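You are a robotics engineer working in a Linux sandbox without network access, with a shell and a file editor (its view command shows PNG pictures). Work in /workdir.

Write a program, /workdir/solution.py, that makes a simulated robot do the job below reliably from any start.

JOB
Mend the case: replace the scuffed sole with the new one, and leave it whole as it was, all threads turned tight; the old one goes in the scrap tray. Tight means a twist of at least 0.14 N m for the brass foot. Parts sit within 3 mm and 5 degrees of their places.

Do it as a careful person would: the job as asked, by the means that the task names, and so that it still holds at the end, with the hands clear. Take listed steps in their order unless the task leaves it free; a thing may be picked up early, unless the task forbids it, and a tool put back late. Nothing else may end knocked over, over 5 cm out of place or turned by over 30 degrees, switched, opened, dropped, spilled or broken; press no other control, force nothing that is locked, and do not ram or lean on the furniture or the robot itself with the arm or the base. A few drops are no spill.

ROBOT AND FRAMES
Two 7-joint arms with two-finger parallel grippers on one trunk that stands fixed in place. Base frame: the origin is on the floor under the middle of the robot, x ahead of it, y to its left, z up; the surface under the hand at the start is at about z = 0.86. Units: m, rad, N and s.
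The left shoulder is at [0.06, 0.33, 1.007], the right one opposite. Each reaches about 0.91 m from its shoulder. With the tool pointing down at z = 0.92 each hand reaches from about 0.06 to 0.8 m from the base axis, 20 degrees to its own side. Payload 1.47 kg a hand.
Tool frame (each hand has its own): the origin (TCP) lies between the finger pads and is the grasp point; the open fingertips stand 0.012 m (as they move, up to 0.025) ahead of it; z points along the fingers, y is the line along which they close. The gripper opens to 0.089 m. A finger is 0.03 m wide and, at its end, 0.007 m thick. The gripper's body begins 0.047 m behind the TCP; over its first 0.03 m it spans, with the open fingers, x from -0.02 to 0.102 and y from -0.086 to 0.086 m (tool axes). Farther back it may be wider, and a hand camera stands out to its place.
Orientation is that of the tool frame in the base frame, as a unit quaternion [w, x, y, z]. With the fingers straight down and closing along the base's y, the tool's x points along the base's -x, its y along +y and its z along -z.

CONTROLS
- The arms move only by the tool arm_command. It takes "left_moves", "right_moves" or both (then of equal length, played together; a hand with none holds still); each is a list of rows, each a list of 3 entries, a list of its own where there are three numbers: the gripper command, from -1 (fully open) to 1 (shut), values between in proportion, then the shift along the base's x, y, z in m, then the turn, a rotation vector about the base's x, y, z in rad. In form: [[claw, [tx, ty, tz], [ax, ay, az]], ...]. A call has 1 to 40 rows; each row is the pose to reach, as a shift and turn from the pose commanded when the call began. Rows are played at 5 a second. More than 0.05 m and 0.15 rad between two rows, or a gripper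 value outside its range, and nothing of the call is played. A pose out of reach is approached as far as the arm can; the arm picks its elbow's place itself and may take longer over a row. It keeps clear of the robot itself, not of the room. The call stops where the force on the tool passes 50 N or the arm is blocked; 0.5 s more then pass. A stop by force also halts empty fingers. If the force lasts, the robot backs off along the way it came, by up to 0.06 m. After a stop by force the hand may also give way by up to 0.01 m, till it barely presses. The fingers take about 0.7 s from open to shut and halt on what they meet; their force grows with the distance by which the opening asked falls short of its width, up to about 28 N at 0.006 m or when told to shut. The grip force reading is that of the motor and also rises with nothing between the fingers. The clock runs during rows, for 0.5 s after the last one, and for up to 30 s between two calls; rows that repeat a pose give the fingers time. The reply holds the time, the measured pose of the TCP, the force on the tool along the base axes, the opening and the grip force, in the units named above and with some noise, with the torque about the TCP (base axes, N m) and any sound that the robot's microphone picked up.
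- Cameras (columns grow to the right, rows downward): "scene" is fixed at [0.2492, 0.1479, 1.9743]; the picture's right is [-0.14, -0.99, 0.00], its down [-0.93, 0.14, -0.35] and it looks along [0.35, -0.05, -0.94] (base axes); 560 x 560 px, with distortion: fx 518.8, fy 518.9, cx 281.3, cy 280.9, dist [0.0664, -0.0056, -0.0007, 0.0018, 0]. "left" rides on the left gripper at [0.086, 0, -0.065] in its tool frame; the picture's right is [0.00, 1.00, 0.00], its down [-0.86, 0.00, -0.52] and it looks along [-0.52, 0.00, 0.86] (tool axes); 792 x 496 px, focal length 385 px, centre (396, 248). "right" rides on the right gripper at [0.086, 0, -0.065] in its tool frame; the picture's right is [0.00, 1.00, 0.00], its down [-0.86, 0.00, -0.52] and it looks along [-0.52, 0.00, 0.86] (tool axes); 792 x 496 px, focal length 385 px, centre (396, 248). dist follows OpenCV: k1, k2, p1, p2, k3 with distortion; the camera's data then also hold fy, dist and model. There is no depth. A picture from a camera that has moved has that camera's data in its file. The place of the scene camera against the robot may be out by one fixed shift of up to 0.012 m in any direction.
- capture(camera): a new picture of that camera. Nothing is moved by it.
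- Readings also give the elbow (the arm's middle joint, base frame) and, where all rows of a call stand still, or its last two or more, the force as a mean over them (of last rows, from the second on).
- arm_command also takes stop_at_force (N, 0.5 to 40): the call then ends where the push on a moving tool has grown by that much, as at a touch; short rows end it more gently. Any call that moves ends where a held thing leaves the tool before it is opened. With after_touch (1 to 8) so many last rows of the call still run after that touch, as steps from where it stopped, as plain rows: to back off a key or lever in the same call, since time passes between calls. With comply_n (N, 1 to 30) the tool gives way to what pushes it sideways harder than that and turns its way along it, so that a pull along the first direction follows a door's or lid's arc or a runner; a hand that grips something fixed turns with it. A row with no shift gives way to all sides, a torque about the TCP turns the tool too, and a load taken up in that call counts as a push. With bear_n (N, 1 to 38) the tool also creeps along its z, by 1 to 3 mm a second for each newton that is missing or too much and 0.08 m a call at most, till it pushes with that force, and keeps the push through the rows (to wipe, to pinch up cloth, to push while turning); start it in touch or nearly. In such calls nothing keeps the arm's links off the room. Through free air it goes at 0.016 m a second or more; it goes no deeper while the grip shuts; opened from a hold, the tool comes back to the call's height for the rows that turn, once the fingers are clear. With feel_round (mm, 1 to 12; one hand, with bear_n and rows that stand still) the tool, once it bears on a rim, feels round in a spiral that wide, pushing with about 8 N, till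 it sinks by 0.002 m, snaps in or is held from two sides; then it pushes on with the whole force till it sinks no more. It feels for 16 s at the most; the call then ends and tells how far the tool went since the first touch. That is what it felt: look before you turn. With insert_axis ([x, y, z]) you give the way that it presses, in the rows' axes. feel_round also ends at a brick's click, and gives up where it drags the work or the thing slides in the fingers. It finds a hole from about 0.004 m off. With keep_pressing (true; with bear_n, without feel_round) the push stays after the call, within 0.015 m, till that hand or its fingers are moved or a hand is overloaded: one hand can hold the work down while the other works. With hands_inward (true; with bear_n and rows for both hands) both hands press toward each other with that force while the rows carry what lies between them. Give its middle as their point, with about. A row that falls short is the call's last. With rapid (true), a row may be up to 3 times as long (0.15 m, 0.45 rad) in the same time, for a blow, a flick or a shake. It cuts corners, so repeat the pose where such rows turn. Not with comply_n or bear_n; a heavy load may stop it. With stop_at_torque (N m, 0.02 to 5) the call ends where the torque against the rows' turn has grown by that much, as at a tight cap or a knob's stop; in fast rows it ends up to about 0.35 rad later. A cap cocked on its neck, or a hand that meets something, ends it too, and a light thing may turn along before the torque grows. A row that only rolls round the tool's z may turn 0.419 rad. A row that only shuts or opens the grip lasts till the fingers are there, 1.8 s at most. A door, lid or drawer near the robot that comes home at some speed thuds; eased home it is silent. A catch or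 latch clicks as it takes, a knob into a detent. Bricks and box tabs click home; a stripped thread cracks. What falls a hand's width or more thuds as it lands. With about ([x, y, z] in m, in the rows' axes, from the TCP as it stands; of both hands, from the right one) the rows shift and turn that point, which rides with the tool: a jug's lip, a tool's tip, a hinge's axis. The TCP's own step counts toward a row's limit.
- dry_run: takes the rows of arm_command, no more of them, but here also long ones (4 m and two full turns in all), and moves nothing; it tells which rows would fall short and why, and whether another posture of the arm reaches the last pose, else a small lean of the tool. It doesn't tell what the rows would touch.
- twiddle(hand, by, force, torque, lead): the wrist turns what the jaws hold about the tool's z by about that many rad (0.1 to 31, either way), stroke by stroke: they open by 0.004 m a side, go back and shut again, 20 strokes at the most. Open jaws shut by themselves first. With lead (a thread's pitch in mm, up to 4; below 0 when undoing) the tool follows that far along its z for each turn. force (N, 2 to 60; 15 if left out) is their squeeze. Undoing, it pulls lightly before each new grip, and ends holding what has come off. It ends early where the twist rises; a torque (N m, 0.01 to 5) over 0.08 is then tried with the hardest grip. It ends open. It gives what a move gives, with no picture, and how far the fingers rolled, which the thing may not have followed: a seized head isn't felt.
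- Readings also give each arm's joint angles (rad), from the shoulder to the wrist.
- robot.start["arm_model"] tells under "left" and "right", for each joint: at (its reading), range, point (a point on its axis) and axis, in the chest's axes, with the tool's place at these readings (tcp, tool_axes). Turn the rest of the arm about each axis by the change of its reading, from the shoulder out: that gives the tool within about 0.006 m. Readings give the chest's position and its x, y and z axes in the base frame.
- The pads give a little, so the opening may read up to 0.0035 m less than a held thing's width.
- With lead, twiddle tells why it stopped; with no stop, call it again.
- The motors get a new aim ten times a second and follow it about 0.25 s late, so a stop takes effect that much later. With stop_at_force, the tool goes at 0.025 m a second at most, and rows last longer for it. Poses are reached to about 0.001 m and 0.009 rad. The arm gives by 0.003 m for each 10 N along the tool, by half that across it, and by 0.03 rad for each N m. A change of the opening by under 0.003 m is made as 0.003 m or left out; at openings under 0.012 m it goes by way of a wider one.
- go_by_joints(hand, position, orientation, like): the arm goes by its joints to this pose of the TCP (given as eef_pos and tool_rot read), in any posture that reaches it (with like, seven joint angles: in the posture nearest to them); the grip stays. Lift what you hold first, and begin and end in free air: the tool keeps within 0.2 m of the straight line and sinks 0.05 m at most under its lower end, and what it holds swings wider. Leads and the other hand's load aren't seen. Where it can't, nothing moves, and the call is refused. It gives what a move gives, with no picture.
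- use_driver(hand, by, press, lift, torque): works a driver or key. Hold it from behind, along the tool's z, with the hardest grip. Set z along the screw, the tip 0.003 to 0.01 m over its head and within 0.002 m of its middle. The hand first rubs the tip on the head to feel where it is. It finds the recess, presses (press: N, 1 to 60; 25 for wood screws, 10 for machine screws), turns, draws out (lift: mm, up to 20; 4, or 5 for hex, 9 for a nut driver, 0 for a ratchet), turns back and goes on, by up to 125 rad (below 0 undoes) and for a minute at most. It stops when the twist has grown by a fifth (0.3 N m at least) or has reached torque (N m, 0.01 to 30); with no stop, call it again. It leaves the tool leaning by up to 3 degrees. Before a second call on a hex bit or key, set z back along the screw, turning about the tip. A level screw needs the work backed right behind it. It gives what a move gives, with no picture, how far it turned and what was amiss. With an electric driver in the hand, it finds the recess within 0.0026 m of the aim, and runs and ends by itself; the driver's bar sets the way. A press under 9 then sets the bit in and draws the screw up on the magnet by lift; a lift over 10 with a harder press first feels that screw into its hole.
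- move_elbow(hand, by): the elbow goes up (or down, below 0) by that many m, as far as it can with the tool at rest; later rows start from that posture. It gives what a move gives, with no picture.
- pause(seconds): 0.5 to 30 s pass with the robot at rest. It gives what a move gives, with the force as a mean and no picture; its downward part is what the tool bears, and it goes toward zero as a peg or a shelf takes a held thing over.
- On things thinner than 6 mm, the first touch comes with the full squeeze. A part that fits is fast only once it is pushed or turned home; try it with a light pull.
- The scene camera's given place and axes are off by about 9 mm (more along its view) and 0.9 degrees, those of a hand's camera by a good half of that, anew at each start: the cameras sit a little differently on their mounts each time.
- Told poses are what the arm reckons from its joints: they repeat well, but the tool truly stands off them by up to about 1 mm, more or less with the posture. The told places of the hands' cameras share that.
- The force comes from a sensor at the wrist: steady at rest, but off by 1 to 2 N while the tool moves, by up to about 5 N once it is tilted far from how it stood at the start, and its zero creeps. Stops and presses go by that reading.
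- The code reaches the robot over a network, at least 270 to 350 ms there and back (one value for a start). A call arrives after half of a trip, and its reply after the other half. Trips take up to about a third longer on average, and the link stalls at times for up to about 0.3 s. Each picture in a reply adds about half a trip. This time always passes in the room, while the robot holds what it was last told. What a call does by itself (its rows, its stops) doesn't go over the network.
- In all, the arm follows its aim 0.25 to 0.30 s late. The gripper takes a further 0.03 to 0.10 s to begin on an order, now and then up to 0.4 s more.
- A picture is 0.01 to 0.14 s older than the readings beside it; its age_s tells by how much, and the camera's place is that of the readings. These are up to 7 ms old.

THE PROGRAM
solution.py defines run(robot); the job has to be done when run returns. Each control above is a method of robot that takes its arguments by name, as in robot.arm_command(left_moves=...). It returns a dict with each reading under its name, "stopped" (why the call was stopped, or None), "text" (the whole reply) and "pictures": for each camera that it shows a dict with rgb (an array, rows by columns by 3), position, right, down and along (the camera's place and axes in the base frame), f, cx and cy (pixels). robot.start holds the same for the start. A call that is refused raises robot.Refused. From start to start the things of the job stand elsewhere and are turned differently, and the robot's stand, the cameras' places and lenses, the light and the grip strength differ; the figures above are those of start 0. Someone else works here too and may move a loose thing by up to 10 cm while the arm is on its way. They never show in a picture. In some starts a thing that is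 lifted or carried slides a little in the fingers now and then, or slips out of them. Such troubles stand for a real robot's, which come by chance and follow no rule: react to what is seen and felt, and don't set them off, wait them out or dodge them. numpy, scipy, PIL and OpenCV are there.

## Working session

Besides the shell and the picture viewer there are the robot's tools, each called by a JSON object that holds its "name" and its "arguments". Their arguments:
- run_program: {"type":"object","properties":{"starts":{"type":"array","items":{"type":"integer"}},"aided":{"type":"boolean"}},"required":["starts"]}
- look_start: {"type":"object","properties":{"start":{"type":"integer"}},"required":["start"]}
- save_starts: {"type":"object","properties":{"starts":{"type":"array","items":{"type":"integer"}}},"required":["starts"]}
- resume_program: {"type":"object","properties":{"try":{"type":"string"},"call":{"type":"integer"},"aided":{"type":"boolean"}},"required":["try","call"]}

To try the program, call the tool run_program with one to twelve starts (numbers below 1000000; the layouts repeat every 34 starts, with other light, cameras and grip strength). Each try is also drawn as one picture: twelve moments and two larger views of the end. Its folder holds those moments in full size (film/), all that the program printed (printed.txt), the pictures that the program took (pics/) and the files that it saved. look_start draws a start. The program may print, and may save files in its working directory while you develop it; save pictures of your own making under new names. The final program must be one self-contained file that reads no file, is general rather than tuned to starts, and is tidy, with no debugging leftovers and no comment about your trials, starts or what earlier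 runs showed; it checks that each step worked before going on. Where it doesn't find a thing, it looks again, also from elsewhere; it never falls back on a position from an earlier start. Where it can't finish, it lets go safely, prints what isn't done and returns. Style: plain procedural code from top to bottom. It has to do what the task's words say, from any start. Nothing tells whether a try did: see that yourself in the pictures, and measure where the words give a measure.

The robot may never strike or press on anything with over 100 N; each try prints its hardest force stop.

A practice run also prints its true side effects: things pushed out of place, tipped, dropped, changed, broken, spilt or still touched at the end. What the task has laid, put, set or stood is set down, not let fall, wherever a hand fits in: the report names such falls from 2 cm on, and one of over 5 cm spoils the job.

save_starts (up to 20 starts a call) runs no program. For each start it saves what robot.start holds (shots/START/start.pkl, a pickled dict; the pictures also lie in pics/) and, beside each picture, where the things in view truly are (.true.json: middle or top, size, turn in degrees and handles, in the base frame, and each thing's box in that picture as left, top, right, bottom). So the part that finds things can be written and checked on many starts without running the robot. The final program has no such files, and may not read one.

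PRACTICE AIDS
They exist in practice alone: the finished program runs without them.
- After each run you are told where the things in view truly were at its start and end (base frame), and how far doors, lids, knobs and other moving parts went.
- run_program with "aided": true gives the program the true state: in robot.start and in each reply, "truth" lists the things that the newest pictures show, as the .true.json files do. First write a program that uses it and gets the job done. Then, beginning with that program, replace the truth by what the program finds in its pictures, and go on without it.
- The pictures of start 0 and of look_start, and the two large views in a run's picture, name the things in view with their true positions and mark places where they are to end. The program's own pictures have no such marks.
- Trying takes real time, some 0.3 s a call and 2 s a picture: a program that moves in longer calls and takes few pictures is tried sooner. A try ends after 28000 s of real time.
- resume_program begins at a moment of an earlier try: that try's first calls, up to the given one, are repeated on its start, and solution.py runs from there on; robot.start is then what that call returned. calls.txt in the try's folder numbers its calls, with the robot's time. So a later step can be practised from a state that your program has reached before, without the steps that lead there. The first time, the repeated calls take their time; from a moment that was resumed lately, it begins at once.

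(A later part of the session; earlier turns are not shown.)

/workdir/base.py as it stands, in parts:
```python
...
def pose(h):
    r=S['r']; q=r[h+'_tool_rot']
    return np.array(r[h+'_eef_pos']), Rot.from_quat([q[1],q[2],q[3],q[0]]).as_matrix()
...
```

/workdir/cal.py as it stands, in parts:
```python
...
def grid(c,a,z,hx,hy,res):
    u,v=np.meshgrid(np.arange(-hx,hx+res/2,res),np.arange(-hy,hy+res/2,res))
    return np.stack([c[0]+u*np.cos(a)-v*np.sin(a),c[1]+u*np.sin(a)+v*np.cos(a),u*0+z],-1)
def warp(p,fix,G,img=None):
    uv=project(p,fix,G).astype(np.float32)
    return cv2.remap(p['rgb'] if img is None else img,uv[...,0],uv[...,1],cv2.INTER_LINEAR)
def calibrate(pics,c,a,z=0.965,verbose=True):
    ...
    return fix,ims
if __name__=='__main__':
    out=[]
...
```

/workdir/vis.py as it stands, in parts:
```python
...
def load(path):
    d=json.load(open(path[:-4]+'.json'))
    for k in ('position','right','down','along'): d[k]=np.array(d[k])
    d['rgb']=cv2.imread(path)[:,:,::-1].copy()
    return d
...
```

View /workdir/pics/a.png

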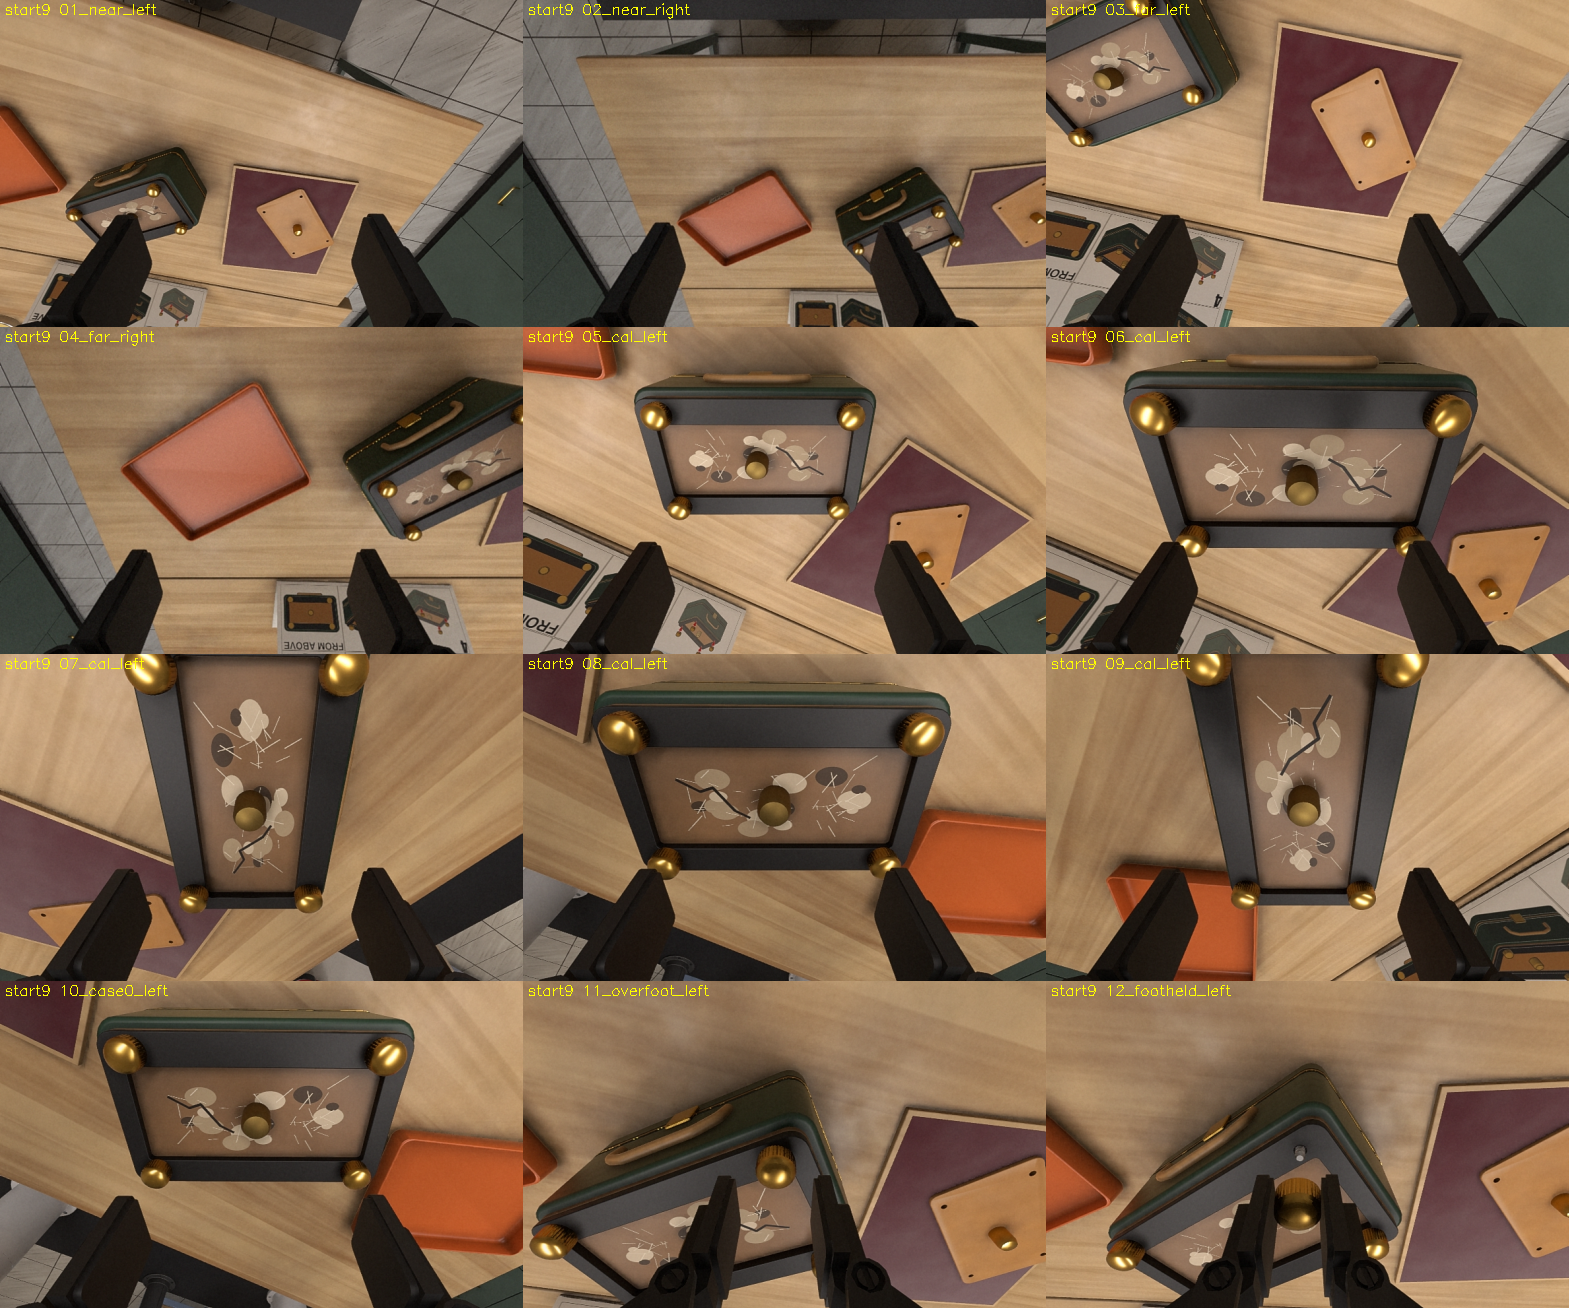

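View /workdir/pics/b.png

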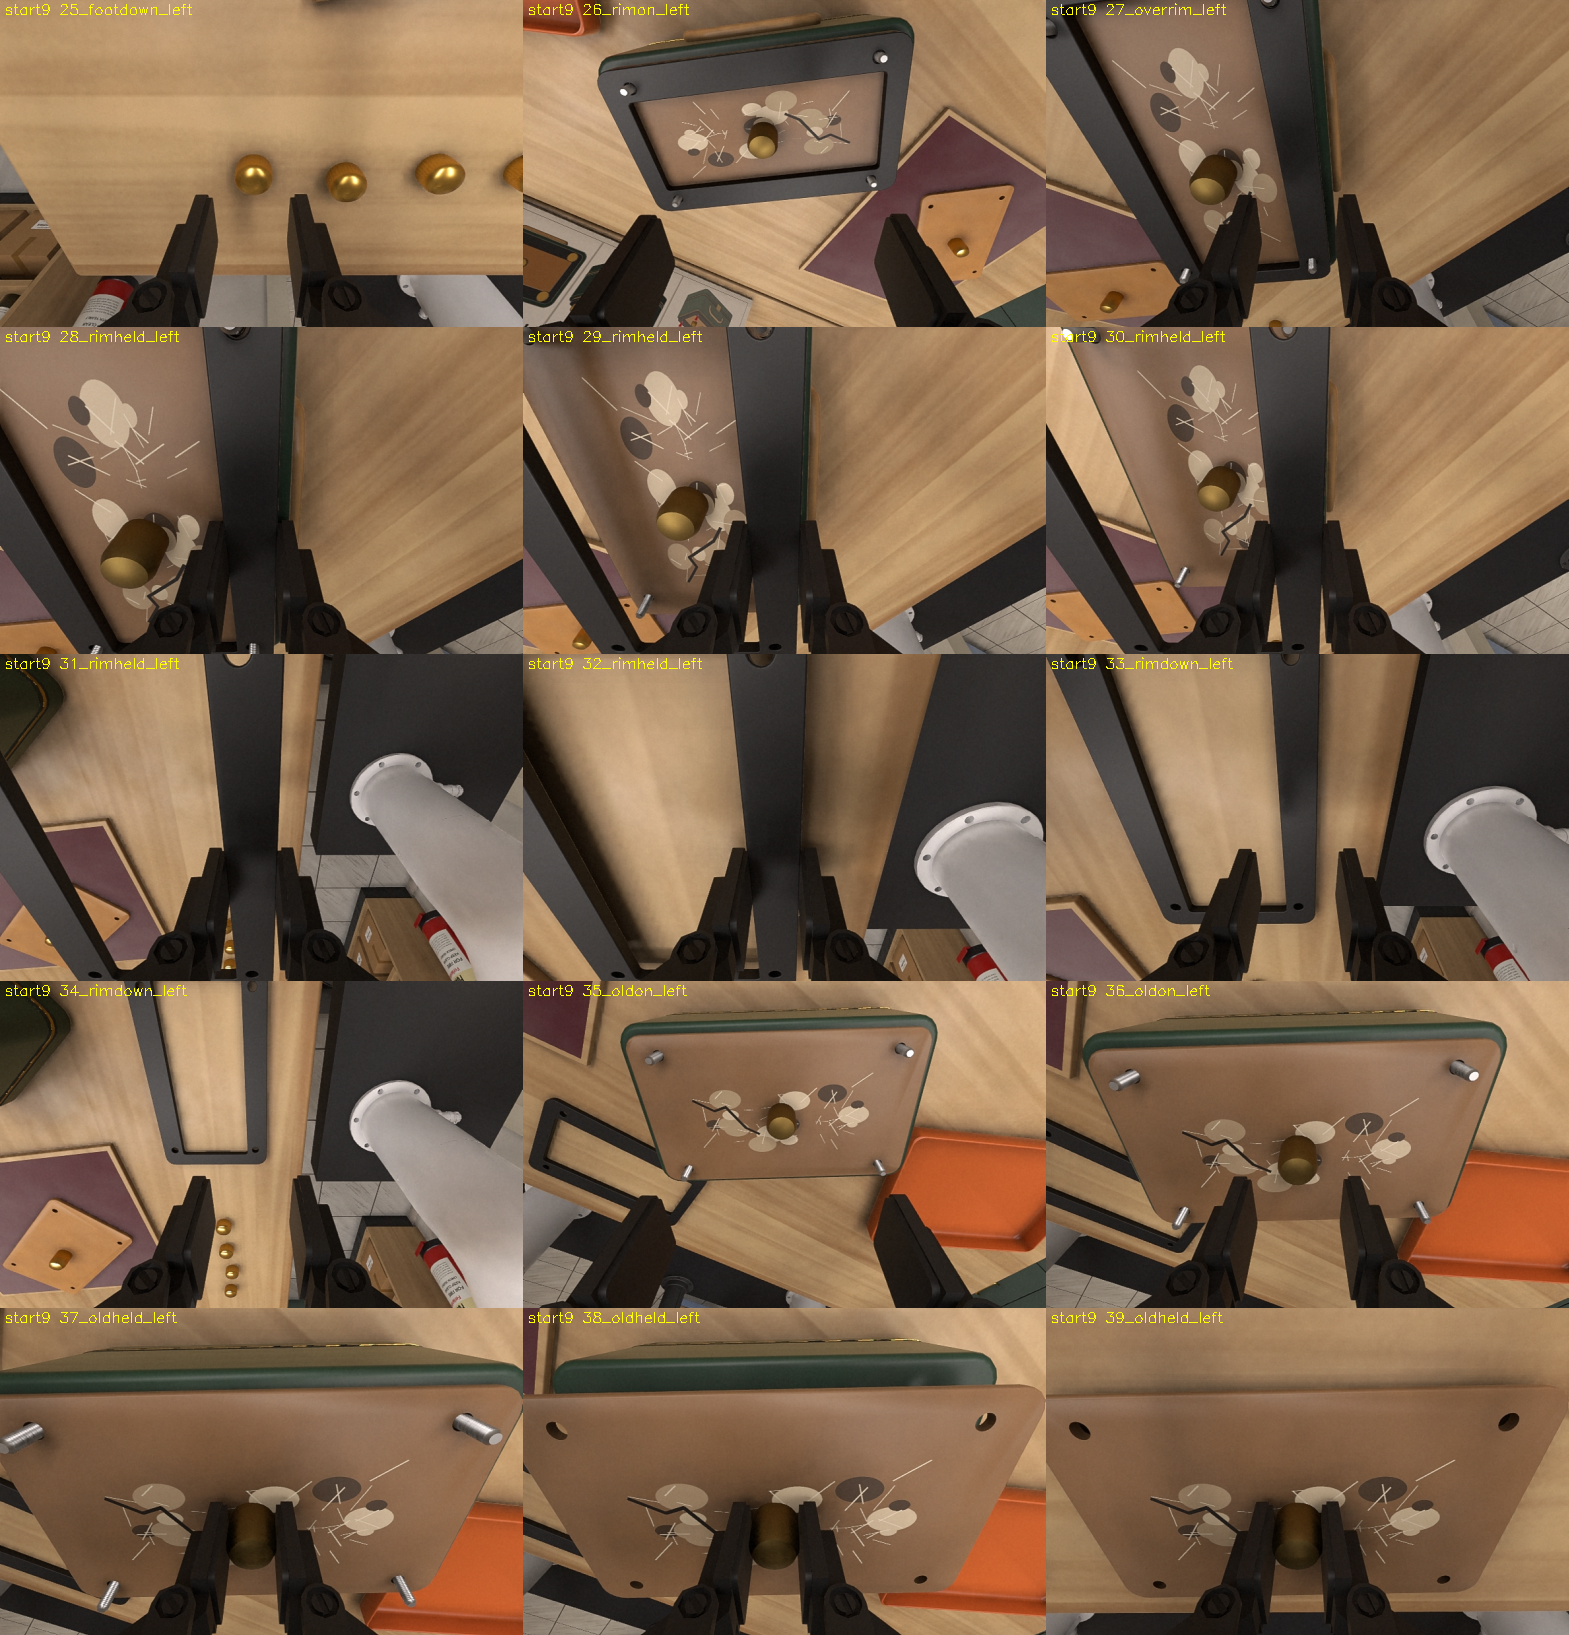

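View /workdir/pics/c.png

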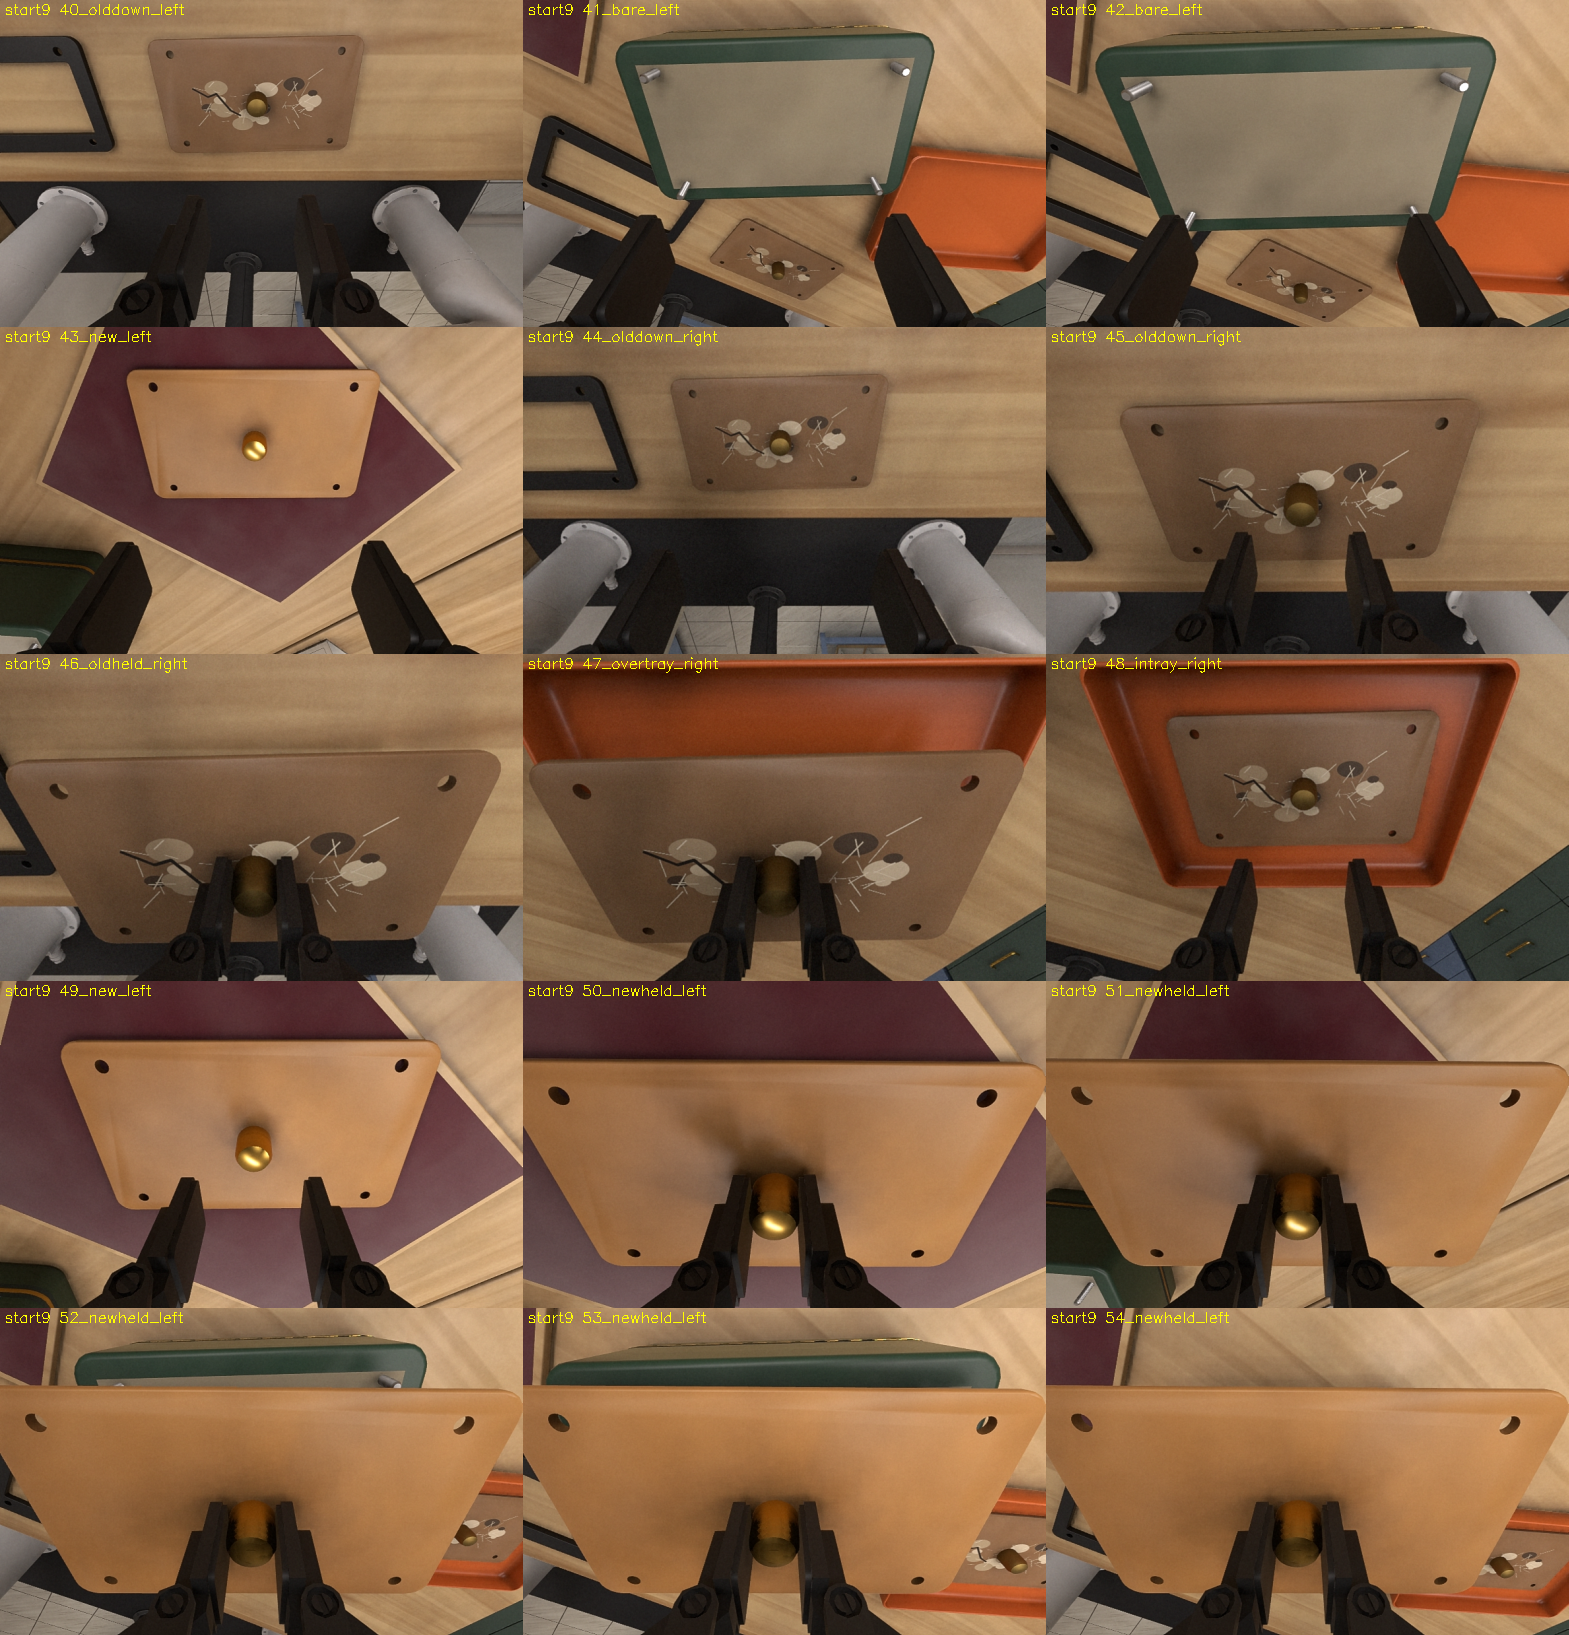

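```bash
cd /workdir && ls runs/008_start9/pics | head -8; ls runs/008_start9/pics | wc -l; cat runs/008_start9/pics/$(ls runs/008_start9/pics | grep json | sed -n 9p); echo; head -c 900 runs/008_start9/calls.txt; echo; tail -3 runs/008_start9/calls.txt | cut -c1-200; grep -h "guard rim" runs/008_start*/printed.txt | cut -c1-120; python -c "
import pickle
p=pickle.load(open('runs/008_start9/10_case0_left.pkl','rb'))
print({k:v for k,v in p.items() if k not in('rgb','truth')})
for t in p['truth']: print(t)
d=pickle.load(open('shots/9/start.pkl','rb')); print(d.keys())
"
```

```text
000_left.json
000_left.png
000_right.json
000_right.png
000_scene.json
000_scene.png
002_left.json
002_left.png
114
{"position": [0.4808, 0.0913, 1.124], "right": [-0.6026, 0.798, -0.0003], "down": [0.6833, 0.5162, 0.5164], "along": [0.4122, 0.3111, -0.8563], "f": 384.8, "cx": 396.0, "cy": 248.0, "age_s": 0.094}
1 2.5 s arm_command
2 2.8 s capture
3 3.2 s capture
4 6.5 s arm_command
5 6.8 s capture
6 7.3 s capture
7 10.8 s arm_command
8 11.1 s capture
9 13.5 s arm_command
10 13.8 s capture
11 15.8 s arm_command
12 16.1 s capture
13 18.1 s arm_command
14 18.4 s capture
15 20.4 s arm_command
16 20.7 s capture
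17 22.6 s arm_command
18 22.9 s capture
19 25.7 s arm_command
20 26.0 s capture
21 27.8 s arm_command
22 96.2 s twiddle
23 113.2 s twiddle
24 114.8 s arm_command
25 115.1 s capture
26 120.8 s arm_command
27 122.5 s arm_command
28 124.4 s arm_command
29 125.9 s arm_command
30 127.1 s arm_command
31 127.4 s capture
32 129.0 s arm_command
33 131.6 s arm_command
34 131.8 s capture
35 135.6 s arm_command
36 135.9 s capture
37 137.7 s arm_command
38 204.1 s twiddle
39 259.2 s twiddle
40 260.7 s arm_command
41 261.0 s capture
42 265.5 s arm_command
43 267.1 s arm_command
44 269.2 s arm_command
45 27
156 721.9 s arm_command
157 722.1 s capture
158 723.7 s arm_command
    guard rim [([0.55, 0.179, 0.998], -70.0, 0)]
    guard rim [([0.369, 0.278, 0.863], -90.0, 0)]
    guard rim [([0.521, 0.064, 0.998], -98.0, 0)]
    guard rim [([0.262, 0.165, 0.863], -90.0, 0)]
    guard rim [([0.536, 0.104, 0.998], -98.0, 0)]
    guard rim [([0.308, 0.204, 0.863], -90.0, 0)]
    guard rim [([0.615, 0.214, 0.998], -84.0, 0)]
    guard rim [([0.311, 0.314, 0.863], -90.0, 0)]
    guard rim [([0.531, 0.136, 0.998], -104.0, 0)]
    guard rim [([0.317, 0.236, 0.863], -90.0, 0)]
    guard rim [([0.558, 0.132, 0.998], -53.0, 0)]
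    guard rim [([0.323, 0.232, 0.863], -90.0, 0)]
{'position': array([0.6194, 0.1979, 1.1454]), 'right': array([ 0.602 , -0.7985, -0.0052]), 'down': array([-0.6814, -0.5171,  0.518 ]), 'along': array([-0.4162, -0.3083, -0.8554]), 'f': 384.8, 'cx': 396.0, 'cy': 248.0, 'age_s': 0.107, 'tool': (array([0.5501, 0.1461, 1.0809]), array([[ 0.79885328,  0.6015046 , -0.00506405],
       [ 0.60152061, -0.79885328,  0.00252602],
       [-0.00252602, -0.00506405, -0.99998399]])), 'gap': 0.0887}
{'name': 'green vanity case', 'centre': [0.547, 0.143, 0.92], 'size': [0.22, 0.144, 0.12], 'yaw': -53.0, 'tilt': 0, 'foot_top_z': [0.86, 0.98]}
{'name': 'new sole', 'centre': [0.569, 0.498, 0.882], 'size': [0.206, 0.121, 0.028], 'yaw': -134.0, 'tilt': 0, 'foot_top_z': [0.868, 0.896]}
{'name': 'guard rim', 'centre': [0.55, 0.146, 0.968], 'size': [0.206, 0.121, 0.007], 'yaw': -53.0, 'tilt': 0, 'foot_top_z': [0.965, 0.972]}
{'name': 'brass foot', 'centre': [0.463, 0.183, 0.98], 'size': [0.022, 0.022, 0.016], 'yaw': -53.0, 'tilt': 0, 'foot_top_z': [0.972, 0.988]}
{'name': 'brass foot', 'centre': [0.561, 0.052, 0.98], 'size': [0.022, 0.022, 0.016], 'yaw': -53.0, 'tilt': 0, 'foot_top_z': [0.972, 0.988]}
{'name': 'brass foot', 'centre': [0.54, 0.24, 0.98], 'size': [0.022, 0.022, 0.016], 'yaw': -53.0, 'tilt': 0, 'foot_top_z': [0.972, 0.988]}
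{'name': 'brass foot', 'centre': [0.637, 0.108, 0.98], 'size': [0.022, 0.022, 0.016], 'yaw': -53.0, 'tilt': 0, 'foot_top_z': [0.972, 0.988]}
{'name': 'scuffed sole', 'centre': [0.55, 0.146, 0.974], 'size': [0.206, 0.121, 0.028], 'yaw': -53.0, 'tilt': 0, 'foot_top_z': [0.96, 0.988]}
{'name': 'scrap tray', 'top': [0.588, -0.192, 0.863], 'size': [0.26, 0.18], 'yaw': -60.0}
{'name': 'repair board', 'centre': [0.59, 0.467, 0.864], 'size': [0.28, 0.33, 0.008], 'yaw': -83.0, 'tilt': 0, 'foot_top_z': [0.86, 0.868]}
{'name': 'scrap tray', 'centre': [0.588, -0.192, 0.875], 'size': [0.27, 0.19, 0.03], 'yaw': -60.0, 'tilt': 0, 'foot_top_z': [0.86, 0.89]}
{'name': 'repair leaflet', 'centre': [0.985, 0.125, 0.993], 'size': [0.42, 0.193, 0.265], 'yaw': -92.0, 'tilt': 0, 'foot_top_z': [0.86, 1.125]}
dict_keys(['stopped', 'text', 'clock', 'left_eef_pos', 'left_tool_rot', 'left_ft_force', 'left_torque', 'left_finger_gap', 'left_grasp_force', 'left_joint angles', 'left_elbow', 'right_eef_pos', 'right_tool_rot', 'right_ft_force', 'right_torque', 'right_finger_gap', 'right_grasp_force', 'right_joint angles', 'right_elbow', 'chest position', 'chest axes', 'pictures', 'arm_model'])
```

```bash
mkdir -p /workdir/src && cd /workdir && cat > data.py <<'E'
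import pickle,glob,numpy as np,cv2,os
from scipy.spatial.transform import Rotation as Rot
import cal
def getfix(d):
    f=d+'/fix2.pk'
    if not os.path.exists(f):
        pics=[pickle.load(open(x,'rb')) for x in sorted(glob.glob(d+'/*cal_left.pkl'))]
        t=pics[0]['truth']; F=np.array([x['centre'] for x in t if x['name']=='brass foot']); c=F.mean(0)
        e=(F[1]-F[0]+F[3]-F[2]); a=np.arctan2(e[1],e[0])
        fix,_=cal.calibrate(pics,c,a,verbose=False); pickle.dump(fix,open(f,'wb'))
    return pickle.load(open(f,'rb'))
def load(d,n):
    f=glob.glob('%s/%02d_*.pkl'%(d,n))[0]; p=pickle.load(open(f,'rb'))
    p['hand']='left' if 'left' in f else 'right'
    p['fix']=getfix(d) if p['hand']=='left' else np.zeros(6); p['name']=f
    return p
D=sorted(glob.glob('runs/008*'))
def truth(p,name):
    t=[x for x in p['truth'] if x['name']==name and 'centre' in x]
    return [(np.array(x['centre']),np.radians(x['yaw'])) for x in t]
def sheet(ims,out,cols=3):
    ims=list(ims)
    while len(ims)%cols: ims.append(ims[0]*0)
    cv2.imwrite(out,np.vstack([np.hstack(ims[i:i+cols]) for i in range(0,len(ims),cols)])[:,:,::-1])
E
python - <<'E'
from data import *
import cal
out=[]
d=D[5]
for n,z,name in ((26,0.972,'guard rim'),(42,0.96,'green vanity case'),(49,0.873,'new sole'),(36,0.965,'scuffed sole')):
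    p=load(d,n); c,a=truth(p,name)[0]
    if n==42: c,a=truth(load(d,35),'scuffed sole')[0]
    res=0.0003
    G=cal.grid(c,a,z,0.117,0.078,res); im=cal.warp(p,p['fix'],G[::-1]).copy()
    for x in np.arange(-.11,.111,.01):
        for y in np.arange(-.07,.071,.01): cv2.circle(im,(int(round((x+.117)/res)),int(round((y+.078)/res))),1,(0,255,255),-1)
    out.append(im)
sheet(out,'pics/a.png',2)
for d in D: print(d,np.round(getfix(d)[:3]*1000,1),np.round(np.degrees(getfix(d)[3:]),2))
E
```

```text
runs/008_start14 [ 1.1 -1.2 -6.8] [0.23 0.08 0.19]
runs/008_start22 [-3.2 -1.6 -8.4] [ 0.3  -0.38 -0.06]
runs/008_start30 [ 3.4 -0.2 -2.7] [-0.23 -0.47  0.02]
runs/008_start4 [ 0.7 -1.3  0.3] [-0.2   0.05  0.23]
runs/008_start7 [-1.4  5.  -1. ] [ 0.17  0.39 -0.07]
runs/008_start9 [4.  1.7 1.8] [-0.36  0.35  0.55]
```

View /workdir/pics/a.png

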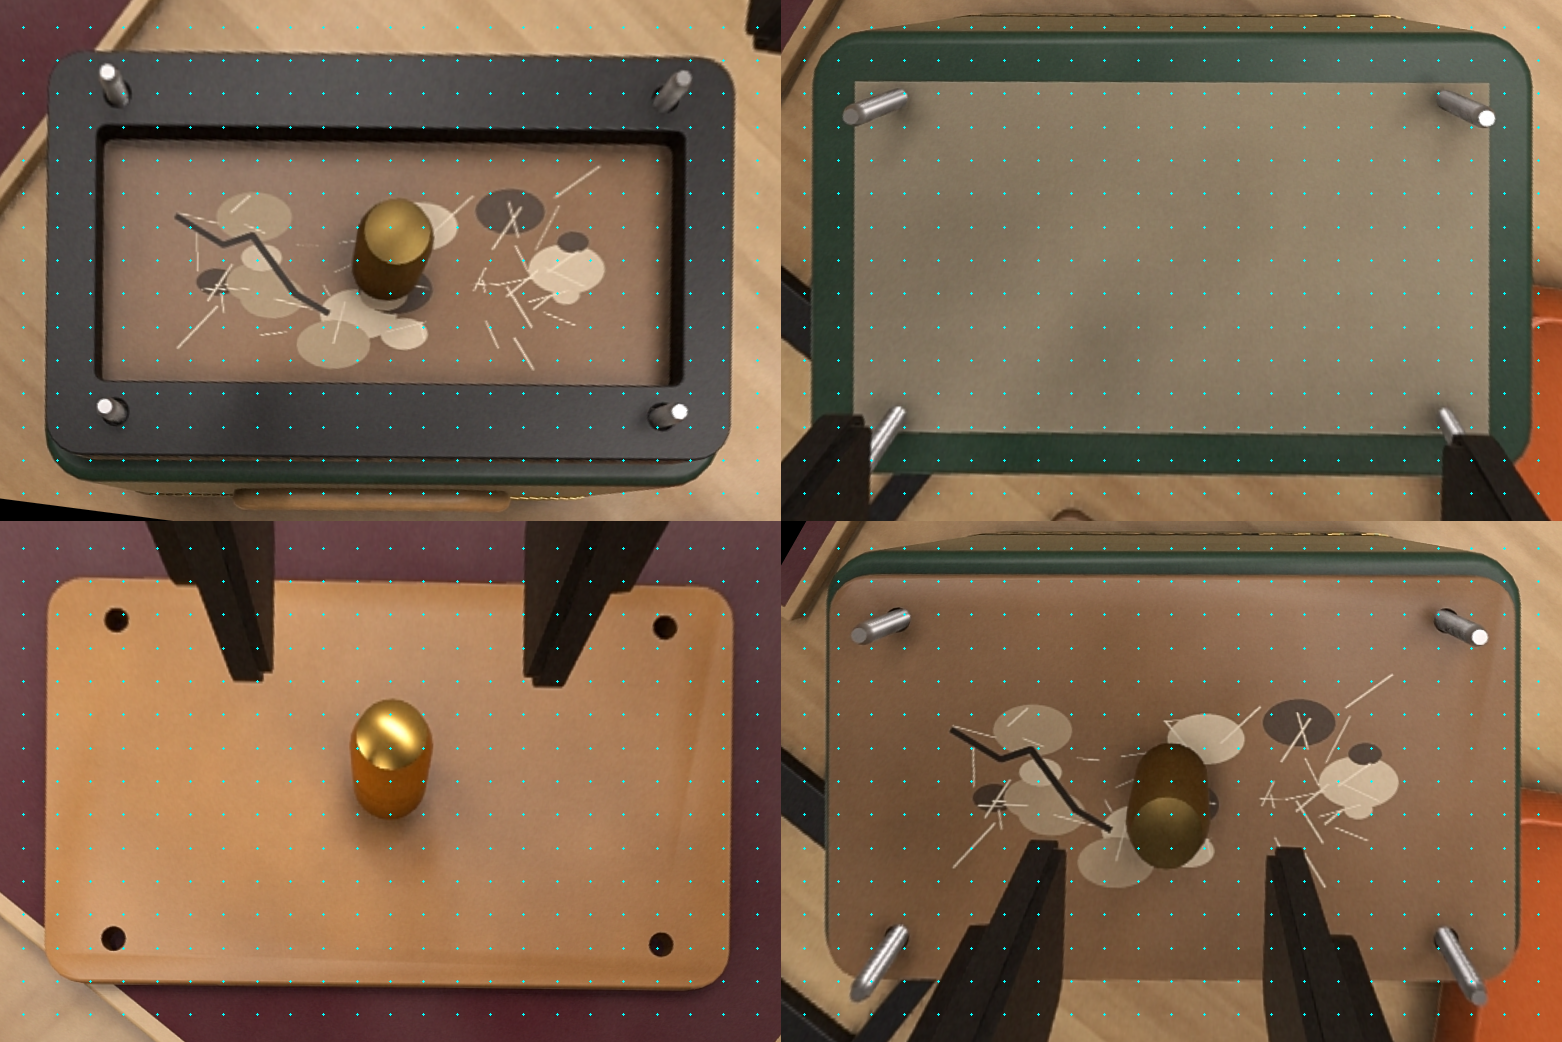

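```bash
cd /workdir && cat > src/a_head.py <<'E'
"""Replace the scuffed sole of the case: feet off, rim off, soles swapped, rim on, feet tight."""
import cv2
import numpy as np
from scipy.optimize import least_squares
from scipy.spatial.transform import Rotation

# Sizes of the parts, in metres.
TABLE = 0.86
CASE_TOP = TABLE + 0.100
SOLE_TOP = CASE_TOP + 0.005
RIM_TOP = SOLE_TOP + 0.007
STUD_TOP = CASE_TOP + 0.020
BOARD_TOP = TABLE + 0.008
TRAY_FLOOR = TABLE + 0.003
HALF = np.array([0.103, 0.0605])
STUDS = np.array([[0.082, 0.0475, 0], [-0.082, -0.0475, 0], [-0.082, 0.0475, 0], [0.082, -0.0475, 0]])
BAR = 0.0492
PITCH = 0.001

UP = np.array([0.0, 0.0, 1.0])
DOWN = np.diag([-1.0, 1.0, -1.0])

state = {}


class Stuck(Exception):
    """A step that did not work out, however it was tried."""


def turn(vector):
    return Rotation.from_rotvec(vector).as_matrix()


def about_z(angle):
    return turn([0, 0, angle])


def wrap(angle, period=2 * np.pi):
    return (angle + period / 2) % period - period / 2


def heading(vector):
    return np.arctan2(vector[1], vector[0])


def at_height(point, z):
    return np.array([point[0], point[1], z])


def apart(a, b):
    return np.hypot(a[0] - b[0], a[1] - b[1])


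E
cat > src/b_see.py <<'E'
# ---------------------------------------------------------------- shapes
# A shape is a list of edge points, each with the cross-section of its edge, the way out of the
# material, and whether the material is brighter (1) or darker (-1) than what is seen beyond it.

def outline(half, corner, section, at=(0, 0, 0), hole=False, shade=0, step=0.004):
    """A rounded rectangle or circle; section holds (inset, height) pairs, the top edge first."""
    points, normals = [], []
    for quarter, signs in enumerate(([1, 1], [-1, 1], [-1, -1], [1, -1])):
        centre = np.multiply(signs, np.subtract(half, corner))
        count = 0 if corner < 0.002 else max(4, int(corner * 1.6 / step))
        for angle in (quarter + (np.arange(count) + 0.5) / max(count, 1)) * np.pi / 2:
            normals.append([np.cos(angle), np.sin(angle)])
            points.append(centre + corner * np.array(normals[-1]))
        normal = np.array([-np.sin(quarter * np.pi / 2), np.cos(quarter * np.pi / 2)])
        along = np.array([-normal[1], normal[0]])
        length = -2 * centre @ along
        count = int(length / step + 1e-6)
        for s in (np.arange(count) + 0.5) / max(count, 1):
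            normals.append(normal)
            points.append(centre + corner * normal + s * length * along)
    points = np.pad(points, ((0, 0), (0, 1))) + at
    out = np.pad(normals, ((0, 0), (0, 1))) * (-1 if hole else 1)
    section = np.array((section * 8)[:8])
    cut = points[:, None] - out[:, None] * section[:, :1] + UP * section[:, 1:]
    return {"cut": cut, "out": out, "shade": np.full(len(out), shade)}


def joined(*shapes):
    return {key: np.concatenate([shape[key] for shape in shapes]) for key in shapes[0]}


def circles(radius, section, **options):
    return joined(*[outline((radius, radius), radius, section, at=stud, **options) for stud in STUDS])


PANEL = outline((0.095, 0.053), 0, [(0, 0)], shade=1)
RIM = joined(
    outline(HALF, 0.012, [(0.0003, 0.007), (0, 0.006), (0, 0.001), (0.0003, 0)], shade=-1),
    outline((0.0875, 0.038), 0.004, [(0.0003, 0.007), (0, 0.006), (0, 0.001), (0.0003, 0)], hole=True, shade=-1),
    circles(0.0036, [(0, 0.007)], hole=True))
SOLE = joined(
    outline(HALF, 0.012, [(0.0005, 0.005), (0, 0.004), (0, 0.001), (0.0005, 0)]),
    circles(0.0036, [(0, 0.005)], hole=True))
TRAY = outline((0.135, 0.095), 0.015, [(0, 0.03), (0, 0.027), (0.004, 0)], step=0.008)
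FOOT = outline((0.011, 0.011), 0.011, [(0.003, 0.014), (0.001, 0.012), (0, 0.009), (0, 0.001), (0.0005, 0)], step=0.0015)
STUD_ENDS = circles(0.003, [(0.0006, 0.02), (0, 0.0194), (0, 0.0135)])


# ---------------------------------------------------------------- pictures

def make_view(picture, correction, tool, gap, held=None):
    """A picture with its corrected camera and a mask of what the hand does not hide."""
    axes = np.array([picture["right"], picture["down"], picture["along"]]).T
    view = {"rgb": cv2.GaussianBlur(np.asarray(picture["rgb"], np.float32), (0, 0), 0.7),
            "told": (np.array(picture["position"]), axes), "f": picture["f"],
            "centre": np.array([picture["cx"], picture["cy"]]), "tool": tool}
    view = corrected(view, correction)
    tip = 0.027 - 1.8 * gap ** 2
    clear = np.ones(view["rgb"].shape[:2], np.uint8)
    for side in (-1, 1):
        for outer, end in ((0.011, tip), (0.020, tip - 0.022), (0.040, tip - 0.034)):
            box = [[x, side * (gap / 2 + y), z] for x in (-0.018, 0.018) for y in (-0.002, outer) for z in (end, -0.045)]
            blank(clear, view, tool[0] + np.array(box) @ tool[1].T)
    for piece in held or []:
        blank(clear, view, tool[0] + piece @ tool[1].T)
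    view["clear"] = clear
    return view


def corrected(view, correction):
    position, axes = view["told"]
    return dict(view, eye=position + axes @ correction[:3], axes=axes @ turn(correction[3:]))


def blank(mask, view, corners):
    hull = cv2.convexHull(np.clip(project(view, corners), -5000, 5000).astype(np.int32))
    cv2.fillConvexPoly(mask, hull, 0)


def project(view, points):
    local = (points - view["eye"]) @ view["axes"]
    return view["centre"] + view["f"] * local[..., :2] / np.maximum(local[..., 2:], 1e-3)


def on_plane(view, pixels, z):
    rays = np.c_[(pixels - view["centre"]) / view["f"], np.ones(len(pixels))] @ view["axes"].T
    return view["eye"] + rays * (z - view["eye"][2]) / rays[:, 2:]


def sample(image, pixels):
    pixels = np.clip(pixels, -9999, 9999).astype(np.float32)
    if pixels.ndim == 2:
        return sample(image, pixels[None])[0]
    return cv2.remap(image, pixels[..., 0], pixels[..., 1], cv2.INTER_LINEAR)


def plane_grid(centre, half, step, yaw=0.0):
    """Points of a level plane; columns run along its x and rows along its y."""
    x, y = (step * np.arange(-round(h / step), round(h / step) + 1) for h in half)
    return np.stack([*np.meshgrid(x, y), np.zeros((len(y), len(x)))], -1) @ about_z(yaw).T + centre


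def from_above(view, grid):
    pixels = project(view, grid)
    return sample(view["rgb"], pixels), sample(view["clear"].astype(np.float32), pixels) > 0.99


def colour_at(view, points):
    """The median colour at these points, or None where too few of them are in sight."""
    colours, seen = from_above(view, points[None])
    return np.median(colours[seen], axis=0) + 1 if seen.mean() > 0.25 else None


# ---------------------------------------------------------------- finding shapes

def guesses(view, shape, centre, reach, yaws, step, count=4):
    """The likeliest level poses of a shape round a point, by the directions of the picture's edges."""
    top = shape["cut"][:, 0]
    size = int(np.linalg.norm(top[:, :2], axis=1).max() / step) + 2
    span = reach + size * step
    grid = plane_grid(centre + UP * top[0, 2], (span, span), step)
    image, seen = from_above(view, grid)
    image = cv2.GaussianBlur(np.log(image + 12), (0, 0), 0.8)
    image = image - 0.6 * image.mean(-1, keepdims=True)
    slope = cv2.Sobel(image, -1, 1, 0, scale=0.125) + 1j * cv2.Sobel(image, -1, 0, 1, scale=0.125)
    field = (slope ** 2).sum(-1) * cv2.erode(seen.astype(np.uint8), np.ones((7, 7)))
    field = field / (abs(field) + 0.025 ** 2)
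    field = cv2.GaussianBlur(np.dstack([field.real, field.imag]).astype(np.float32), (0, 0), 1.0)
    scores = []
    for yaw in yaws:
        cells = np.round((top @ about_z(yaw).T)[:, :2] / step).astype(int) + size
        angles = 2 * (heading(shape["out"].T) + yaw)
        pattern = np.zeros((2 * size + 1, 2 * size + 1, 2), np.float32)
        np.add.at(pattern, (cells[:, 1], cells[:, 0]), np.c_[np.cos(angles), np.sin(angles)])
        scores.append(cv2.matchTemplate(field, pattern, cv2.TM_CCORR))
    best, which = np.max(scores, 0), np.argmax(scores, 0)
    poses = []
    for _ in range(count):
        row, column = np.unravel_index(best.argmax(), best.shape)
        poses.append((at_height(grid[row + size, column + size], centre[2]), about_z(yaws[which[row, column]])))
        cv2.circle(best, (int(column), int(row)), 4, -1e9, -1)
    return poses


def edges_near(view, shape, pose, reach):
    """For each edge point in sight: its place, the picture's normal there, and the offset to the edge."""
    cut = pose[0] + shape["cut"] @ pose[1].T
    out = shape["out"] @ pose[1].T
    pixels = project(view, cut)
    along = project(view, cut[:, 0] + 1e-4 * np.cross(pose[1][:, 2], out)) - pixels[:, 0]
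    along /= np.linalg.norm(along, axis=1, keepdims=True) + 1e-12
    normal = along[:, ::-1] * [1, -1]
    normal *= np.sign(((project(view, cut[:, 0] + 1e-4 * out) - pixels[:, 0]) * normal).sum(1))[:, None]
    index = np.arange(len(cut))
    outermost = (pixels * normal[:, None]).sum(-1).argmax(1)
    points, pixels = cut[index, outermost], pixels[index, outermost]
    offsets = np.arange(-reach - 2, reach + 2.1, 0.5)
    lines = pixels[:, None] + offsets[:, None] * normal[:, None]
    seen = sample(view["clear"].astype(np.float32), lines) > 0.99
    colours = sum(sample(view["rgb"], lines + s * along[:, None]) for s in (-1.5, 0, 1.5)) / 3
    change = colours[:, 4:] - colours[:, :-4]
    level = (colours[:, 4:] + colours[:, :-4]).mean(-1) / 2 + 25
    strength = np.linalg.norm(change, axis=-1) * (seen[:, 4:] & seen[:, :-4])
    strength *= change.mean(-1) * shape["shade"][:, None] <= 0
    offsets = offsets[2:-2]
    peak = (strength[:, 1:-1] >= strength[:, 2:]) & (strength[:, 1:-1] > strength[:, :-2])
    merit = peak * (np.sqrt(strength / level) * np.exp(-0.5 * (offsets / reach) ** 2))[:, 1:-1]
    k = merit.argmax(1) + 1
    before, here, after = (strength[index, k + d] for d in (-1, 0, 1))
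    offset = offsets[k] + 0.25 * (before - after) / np.minimum(before + after - 2 * here, -1e-6)
    in_sight = seen[:, len(offsets) // 2 - 2:len(offsets) // 2 + 7].all(1)
    found = in_sight & (merit.max(1) > 0) & (here / level[index, k] > 0.06)
    return points, normal, offset, found, in_sight


def fit(view, shape, pose, slack=(0.01, 0.01, 1e-5, 1e-4, 1e-4, 0.1), reaches=(10, 6, 4, 3, 2, 2)):
    """Snap a pose to the picture's edges; slack tells how far it may be off in place and turn.

    Returns the pose, the share of the edge points in sight that lie on an edge, and the share in sight."""
    place, axes = pose
    moved = np.zeros(6)
    for reach in reaches:
        points, normal, offset, found, _ = edges_near(view, shape, (place, axes), reach)
        rate = np.stack([((project(view, points + 1e-5 * e) - project(view, points)) * normal).sum(1) / 1e-5
                         for e in np.eye(3)], 1)
        rate = np.c_[rate, np.cross(points - place, rate)][found]
        step = np.zeros(6)
        for scale in (0.5, 0.3, 0.2, 0.15):
            weight = 0.25 / (1 + ((offset[found] - rate @ step) / max(0.5, scale * reach)) ** 2) ** 1.5
            prior = 1 / np.square(slack)
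            step = np.linalg.solve(rate.T @ (rate * weight[:, None]) + np.diag(prior),
                                   rate.T @ (weight * offset[found]) - prior * moved)
        moved += step
        place, axes = place + step[:3], turn(step[3:]) @ axes
    _, _, offset, found, in_sight = edges_near(view, shape, (place, axes), 3)
    return (place, axes), (found & (abs(offset) < 1.3)).sum() / max(in_sight.sum(), 1), in_sight.mean()


E
cat > tsee.py <<'E'
from data import *
exec(open('src/a_head.py').read()+open('src/b_see.py').read())
def V(p,held=None): return make_view(p,p['fix'],p['tool'],p['gap'],held)
def draw(v,shape,pose,txt='',crop=None,sc=1):
    im=np.clip(v['rgb'],0,255).astype(np.uint8); 
    m=cv2.morphologyEx(v['clear'],cv2.MORPH_GRADIENT,np.ones((2,2))); im[m>0]=(255,0,255)
    im=cv2.resize(im,None,fx=sc,fy=sc)
    if pose is not None:
        pts,n,off,found,ins=edges_near(v,shape,pose,3)
        for q,o,f,s in zip(project(v,pts),off,found,ins):
            if s: cv2.circle(im,tuple(int(round((x+.5)*sc-.5)) for x in q),1,(0,255,0) if f and abs(o)<1.3 else (255,0,0),-1)
    cv2.putText(im,txt,(4,16),0,0.55,(255,255,0),1); return im
if __name__=='__main__':
    import time
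    out=[]
    for d in D:
        row=[]
        for n,shape,z,name in ((10,RIM,SOLE_TOP,'guard rim'),(26,RIM,SOLE_TOP,'guard rim'),(35,SOLE,CASE_TOP,'scuffed sole'),(41,PANEL,CASE_TOP,'scuffed sole'),(42,PANEL,CASE_TOP,'scuffed sole'),(43,SOLE,BOARD_TOP,'new sole'),(49,SOLE,BOARD_TOP,'new sole'),(40,SOLE,TABLE,'scuffed sole'),(34,RIM,TABLE,'guard rim')):
            p=load(d,n); v=V(p); c,a=truth(p if n not in(41,42) else load(d,35),name)[0]
            t=time.time()
            g=guesses(v,shape,at_height(c+[.02,.01,0],z),0.1,np.radians(np.arange(0,180,3)),0.002)
            f=max((fit(v,shape,x) for x in g),key=lambda f:f[1]*f[2]); t=time.time()-t
            row.append('%d:%5.1f %5.1f %5.1f %.2f/%.2f'%(n,*(1000*(f[0][0]-c)[:2]),np.degrees(wrap(heading(f[0][1][:,0])-a,np.pi)),f[1],f[2]))
            if d==D[1]: out.append(cv2.resize(draw(v,shape,f[0],row[-1]),None,fx=.8,fy=.8,interpolation=cv2.INTER_AREA))
        print(' | '.join(row),'%.2f'%t)
    sheet(out,'pics/a.png')
E
python tsee.py
```

```text
10:  0.1   0.3  -0.3 0.78/1.00 | 26:  0.0   0.4   0.3 0.79/1.00 | 35: -0.7   0.8   0.3 0.75/1.00 | 41: -0.7   0.6   0.3 0.61/1.00 | 42:  0.0  -0.2   0.3 0.54/0.89 | 43:  0.2  -0.1   0.2 0.95/1.00 | 49:  0.4  -0.4   0.2 0.68/0.87 | 40:  0.5   0.2   0.4 1.00/1.00 | 34:  0.3  -0.1  -0.3 0.97/0.92 0.21
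10:  0.8  -0.5  -0.2 0.73/1.00 | 26:  0.2  -0.1   0.0 0.79/1.00 | 35: -0.2   0.0  -0.1 0.73/1.00 | 41: -0.2  -0.6  -0.2 0.98/1.00 | 42: -0.4  -0.5  -0.2 0.82/0.88 | 43:  0.9  -0.1   0.2 1.00/1.00 | 49:  0.2   0.2   0.3 0.99/0.72 | 40:  0.5  -0.4  -0.5 0.96/1.00 | 34:  0.9  -0.9  -0.1 0.93/0.92 0.21
10: -0.3  -0.1   0.1 0.80/1.00 | 26:  0.1  -0.1  -0.5 0.89/0.99 | 35: -0.6   0.6   0.4 0.81/1.00 | 41: -9.3   1.5   0.4 0.57/1.00 | 42: -0.3   0.5   0.3 0.53/0.90 | 43:  0.7   0.5   0.2 0.88/1.00 | 49:  0.9   0.6   0.2 0.72/0.87 | 40:  0.6   0.9  -0.1 0.99/1.00 | 34:  0.6   0.1   0.0 0.97/0.91 0.22
10: -0.2  -0.9  -0.1 0.76/1.00 | 26: -0.7  -1.0  -0.5 0.68/1.00 | 35: -0.4   0.4  -0.0 0.79/1.00 | 41:  0.1  -0.1   0.1 0.62/1.00 | 42:  0.3  -0.4   0.1 0.53/0.90 | 43:  1.1  -1.7  -0.1 0.98/0.40 | 49:  0.9  -1.4  -0.1 0.88/0.48 | 40: -0.7   0.0  -0.2 0.99/1.00 | 34: -0.3  -0.3  -0.3 0.97/0.91 0.22
10:  0.5   0.3  -0.3 0.79/0.99 | 26:  1.1   2.1  -0.2 0.81/0.98 | 35:  0.3   0.2   0.4 0.79/1.00 | 41: -0.5  -0.2   0.5 0.82/1.00 | 42: -0.6   0.1   0.5 0.83/0.86 | 43:  0.4   0.2  -0.4 0.94/1.00 | 49:  0.5   0.5  -0.4 0.84/0.84 | 40:  0.9  -0.3  -0.5 0.97/1.00 | 34:  0.1   0.2  -0.1 0.96/0.82 0.22
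10:  1.0  -0.4  -0.8 0.75/1.00 | 26:  0.7   1.7  -0.6 0.80/0.99 | 35: -0.0   0.1  -0.2 0.79/1.00 | 41:  0.2  -0.0  -0.2 0.97/1.00 | 42:  0.6   0.1  -0.2 0.98/0.90 | 43:  0.7   0.6  -0.7 0.99/1.00 | 49: -0.1   0.5  -0.7 0.85/0.86 | 40:  0.8   0.0  -0.3 0.96/1.00 | 34:  0.3   0.0  -0.1 0.95/0.83 0.21
```

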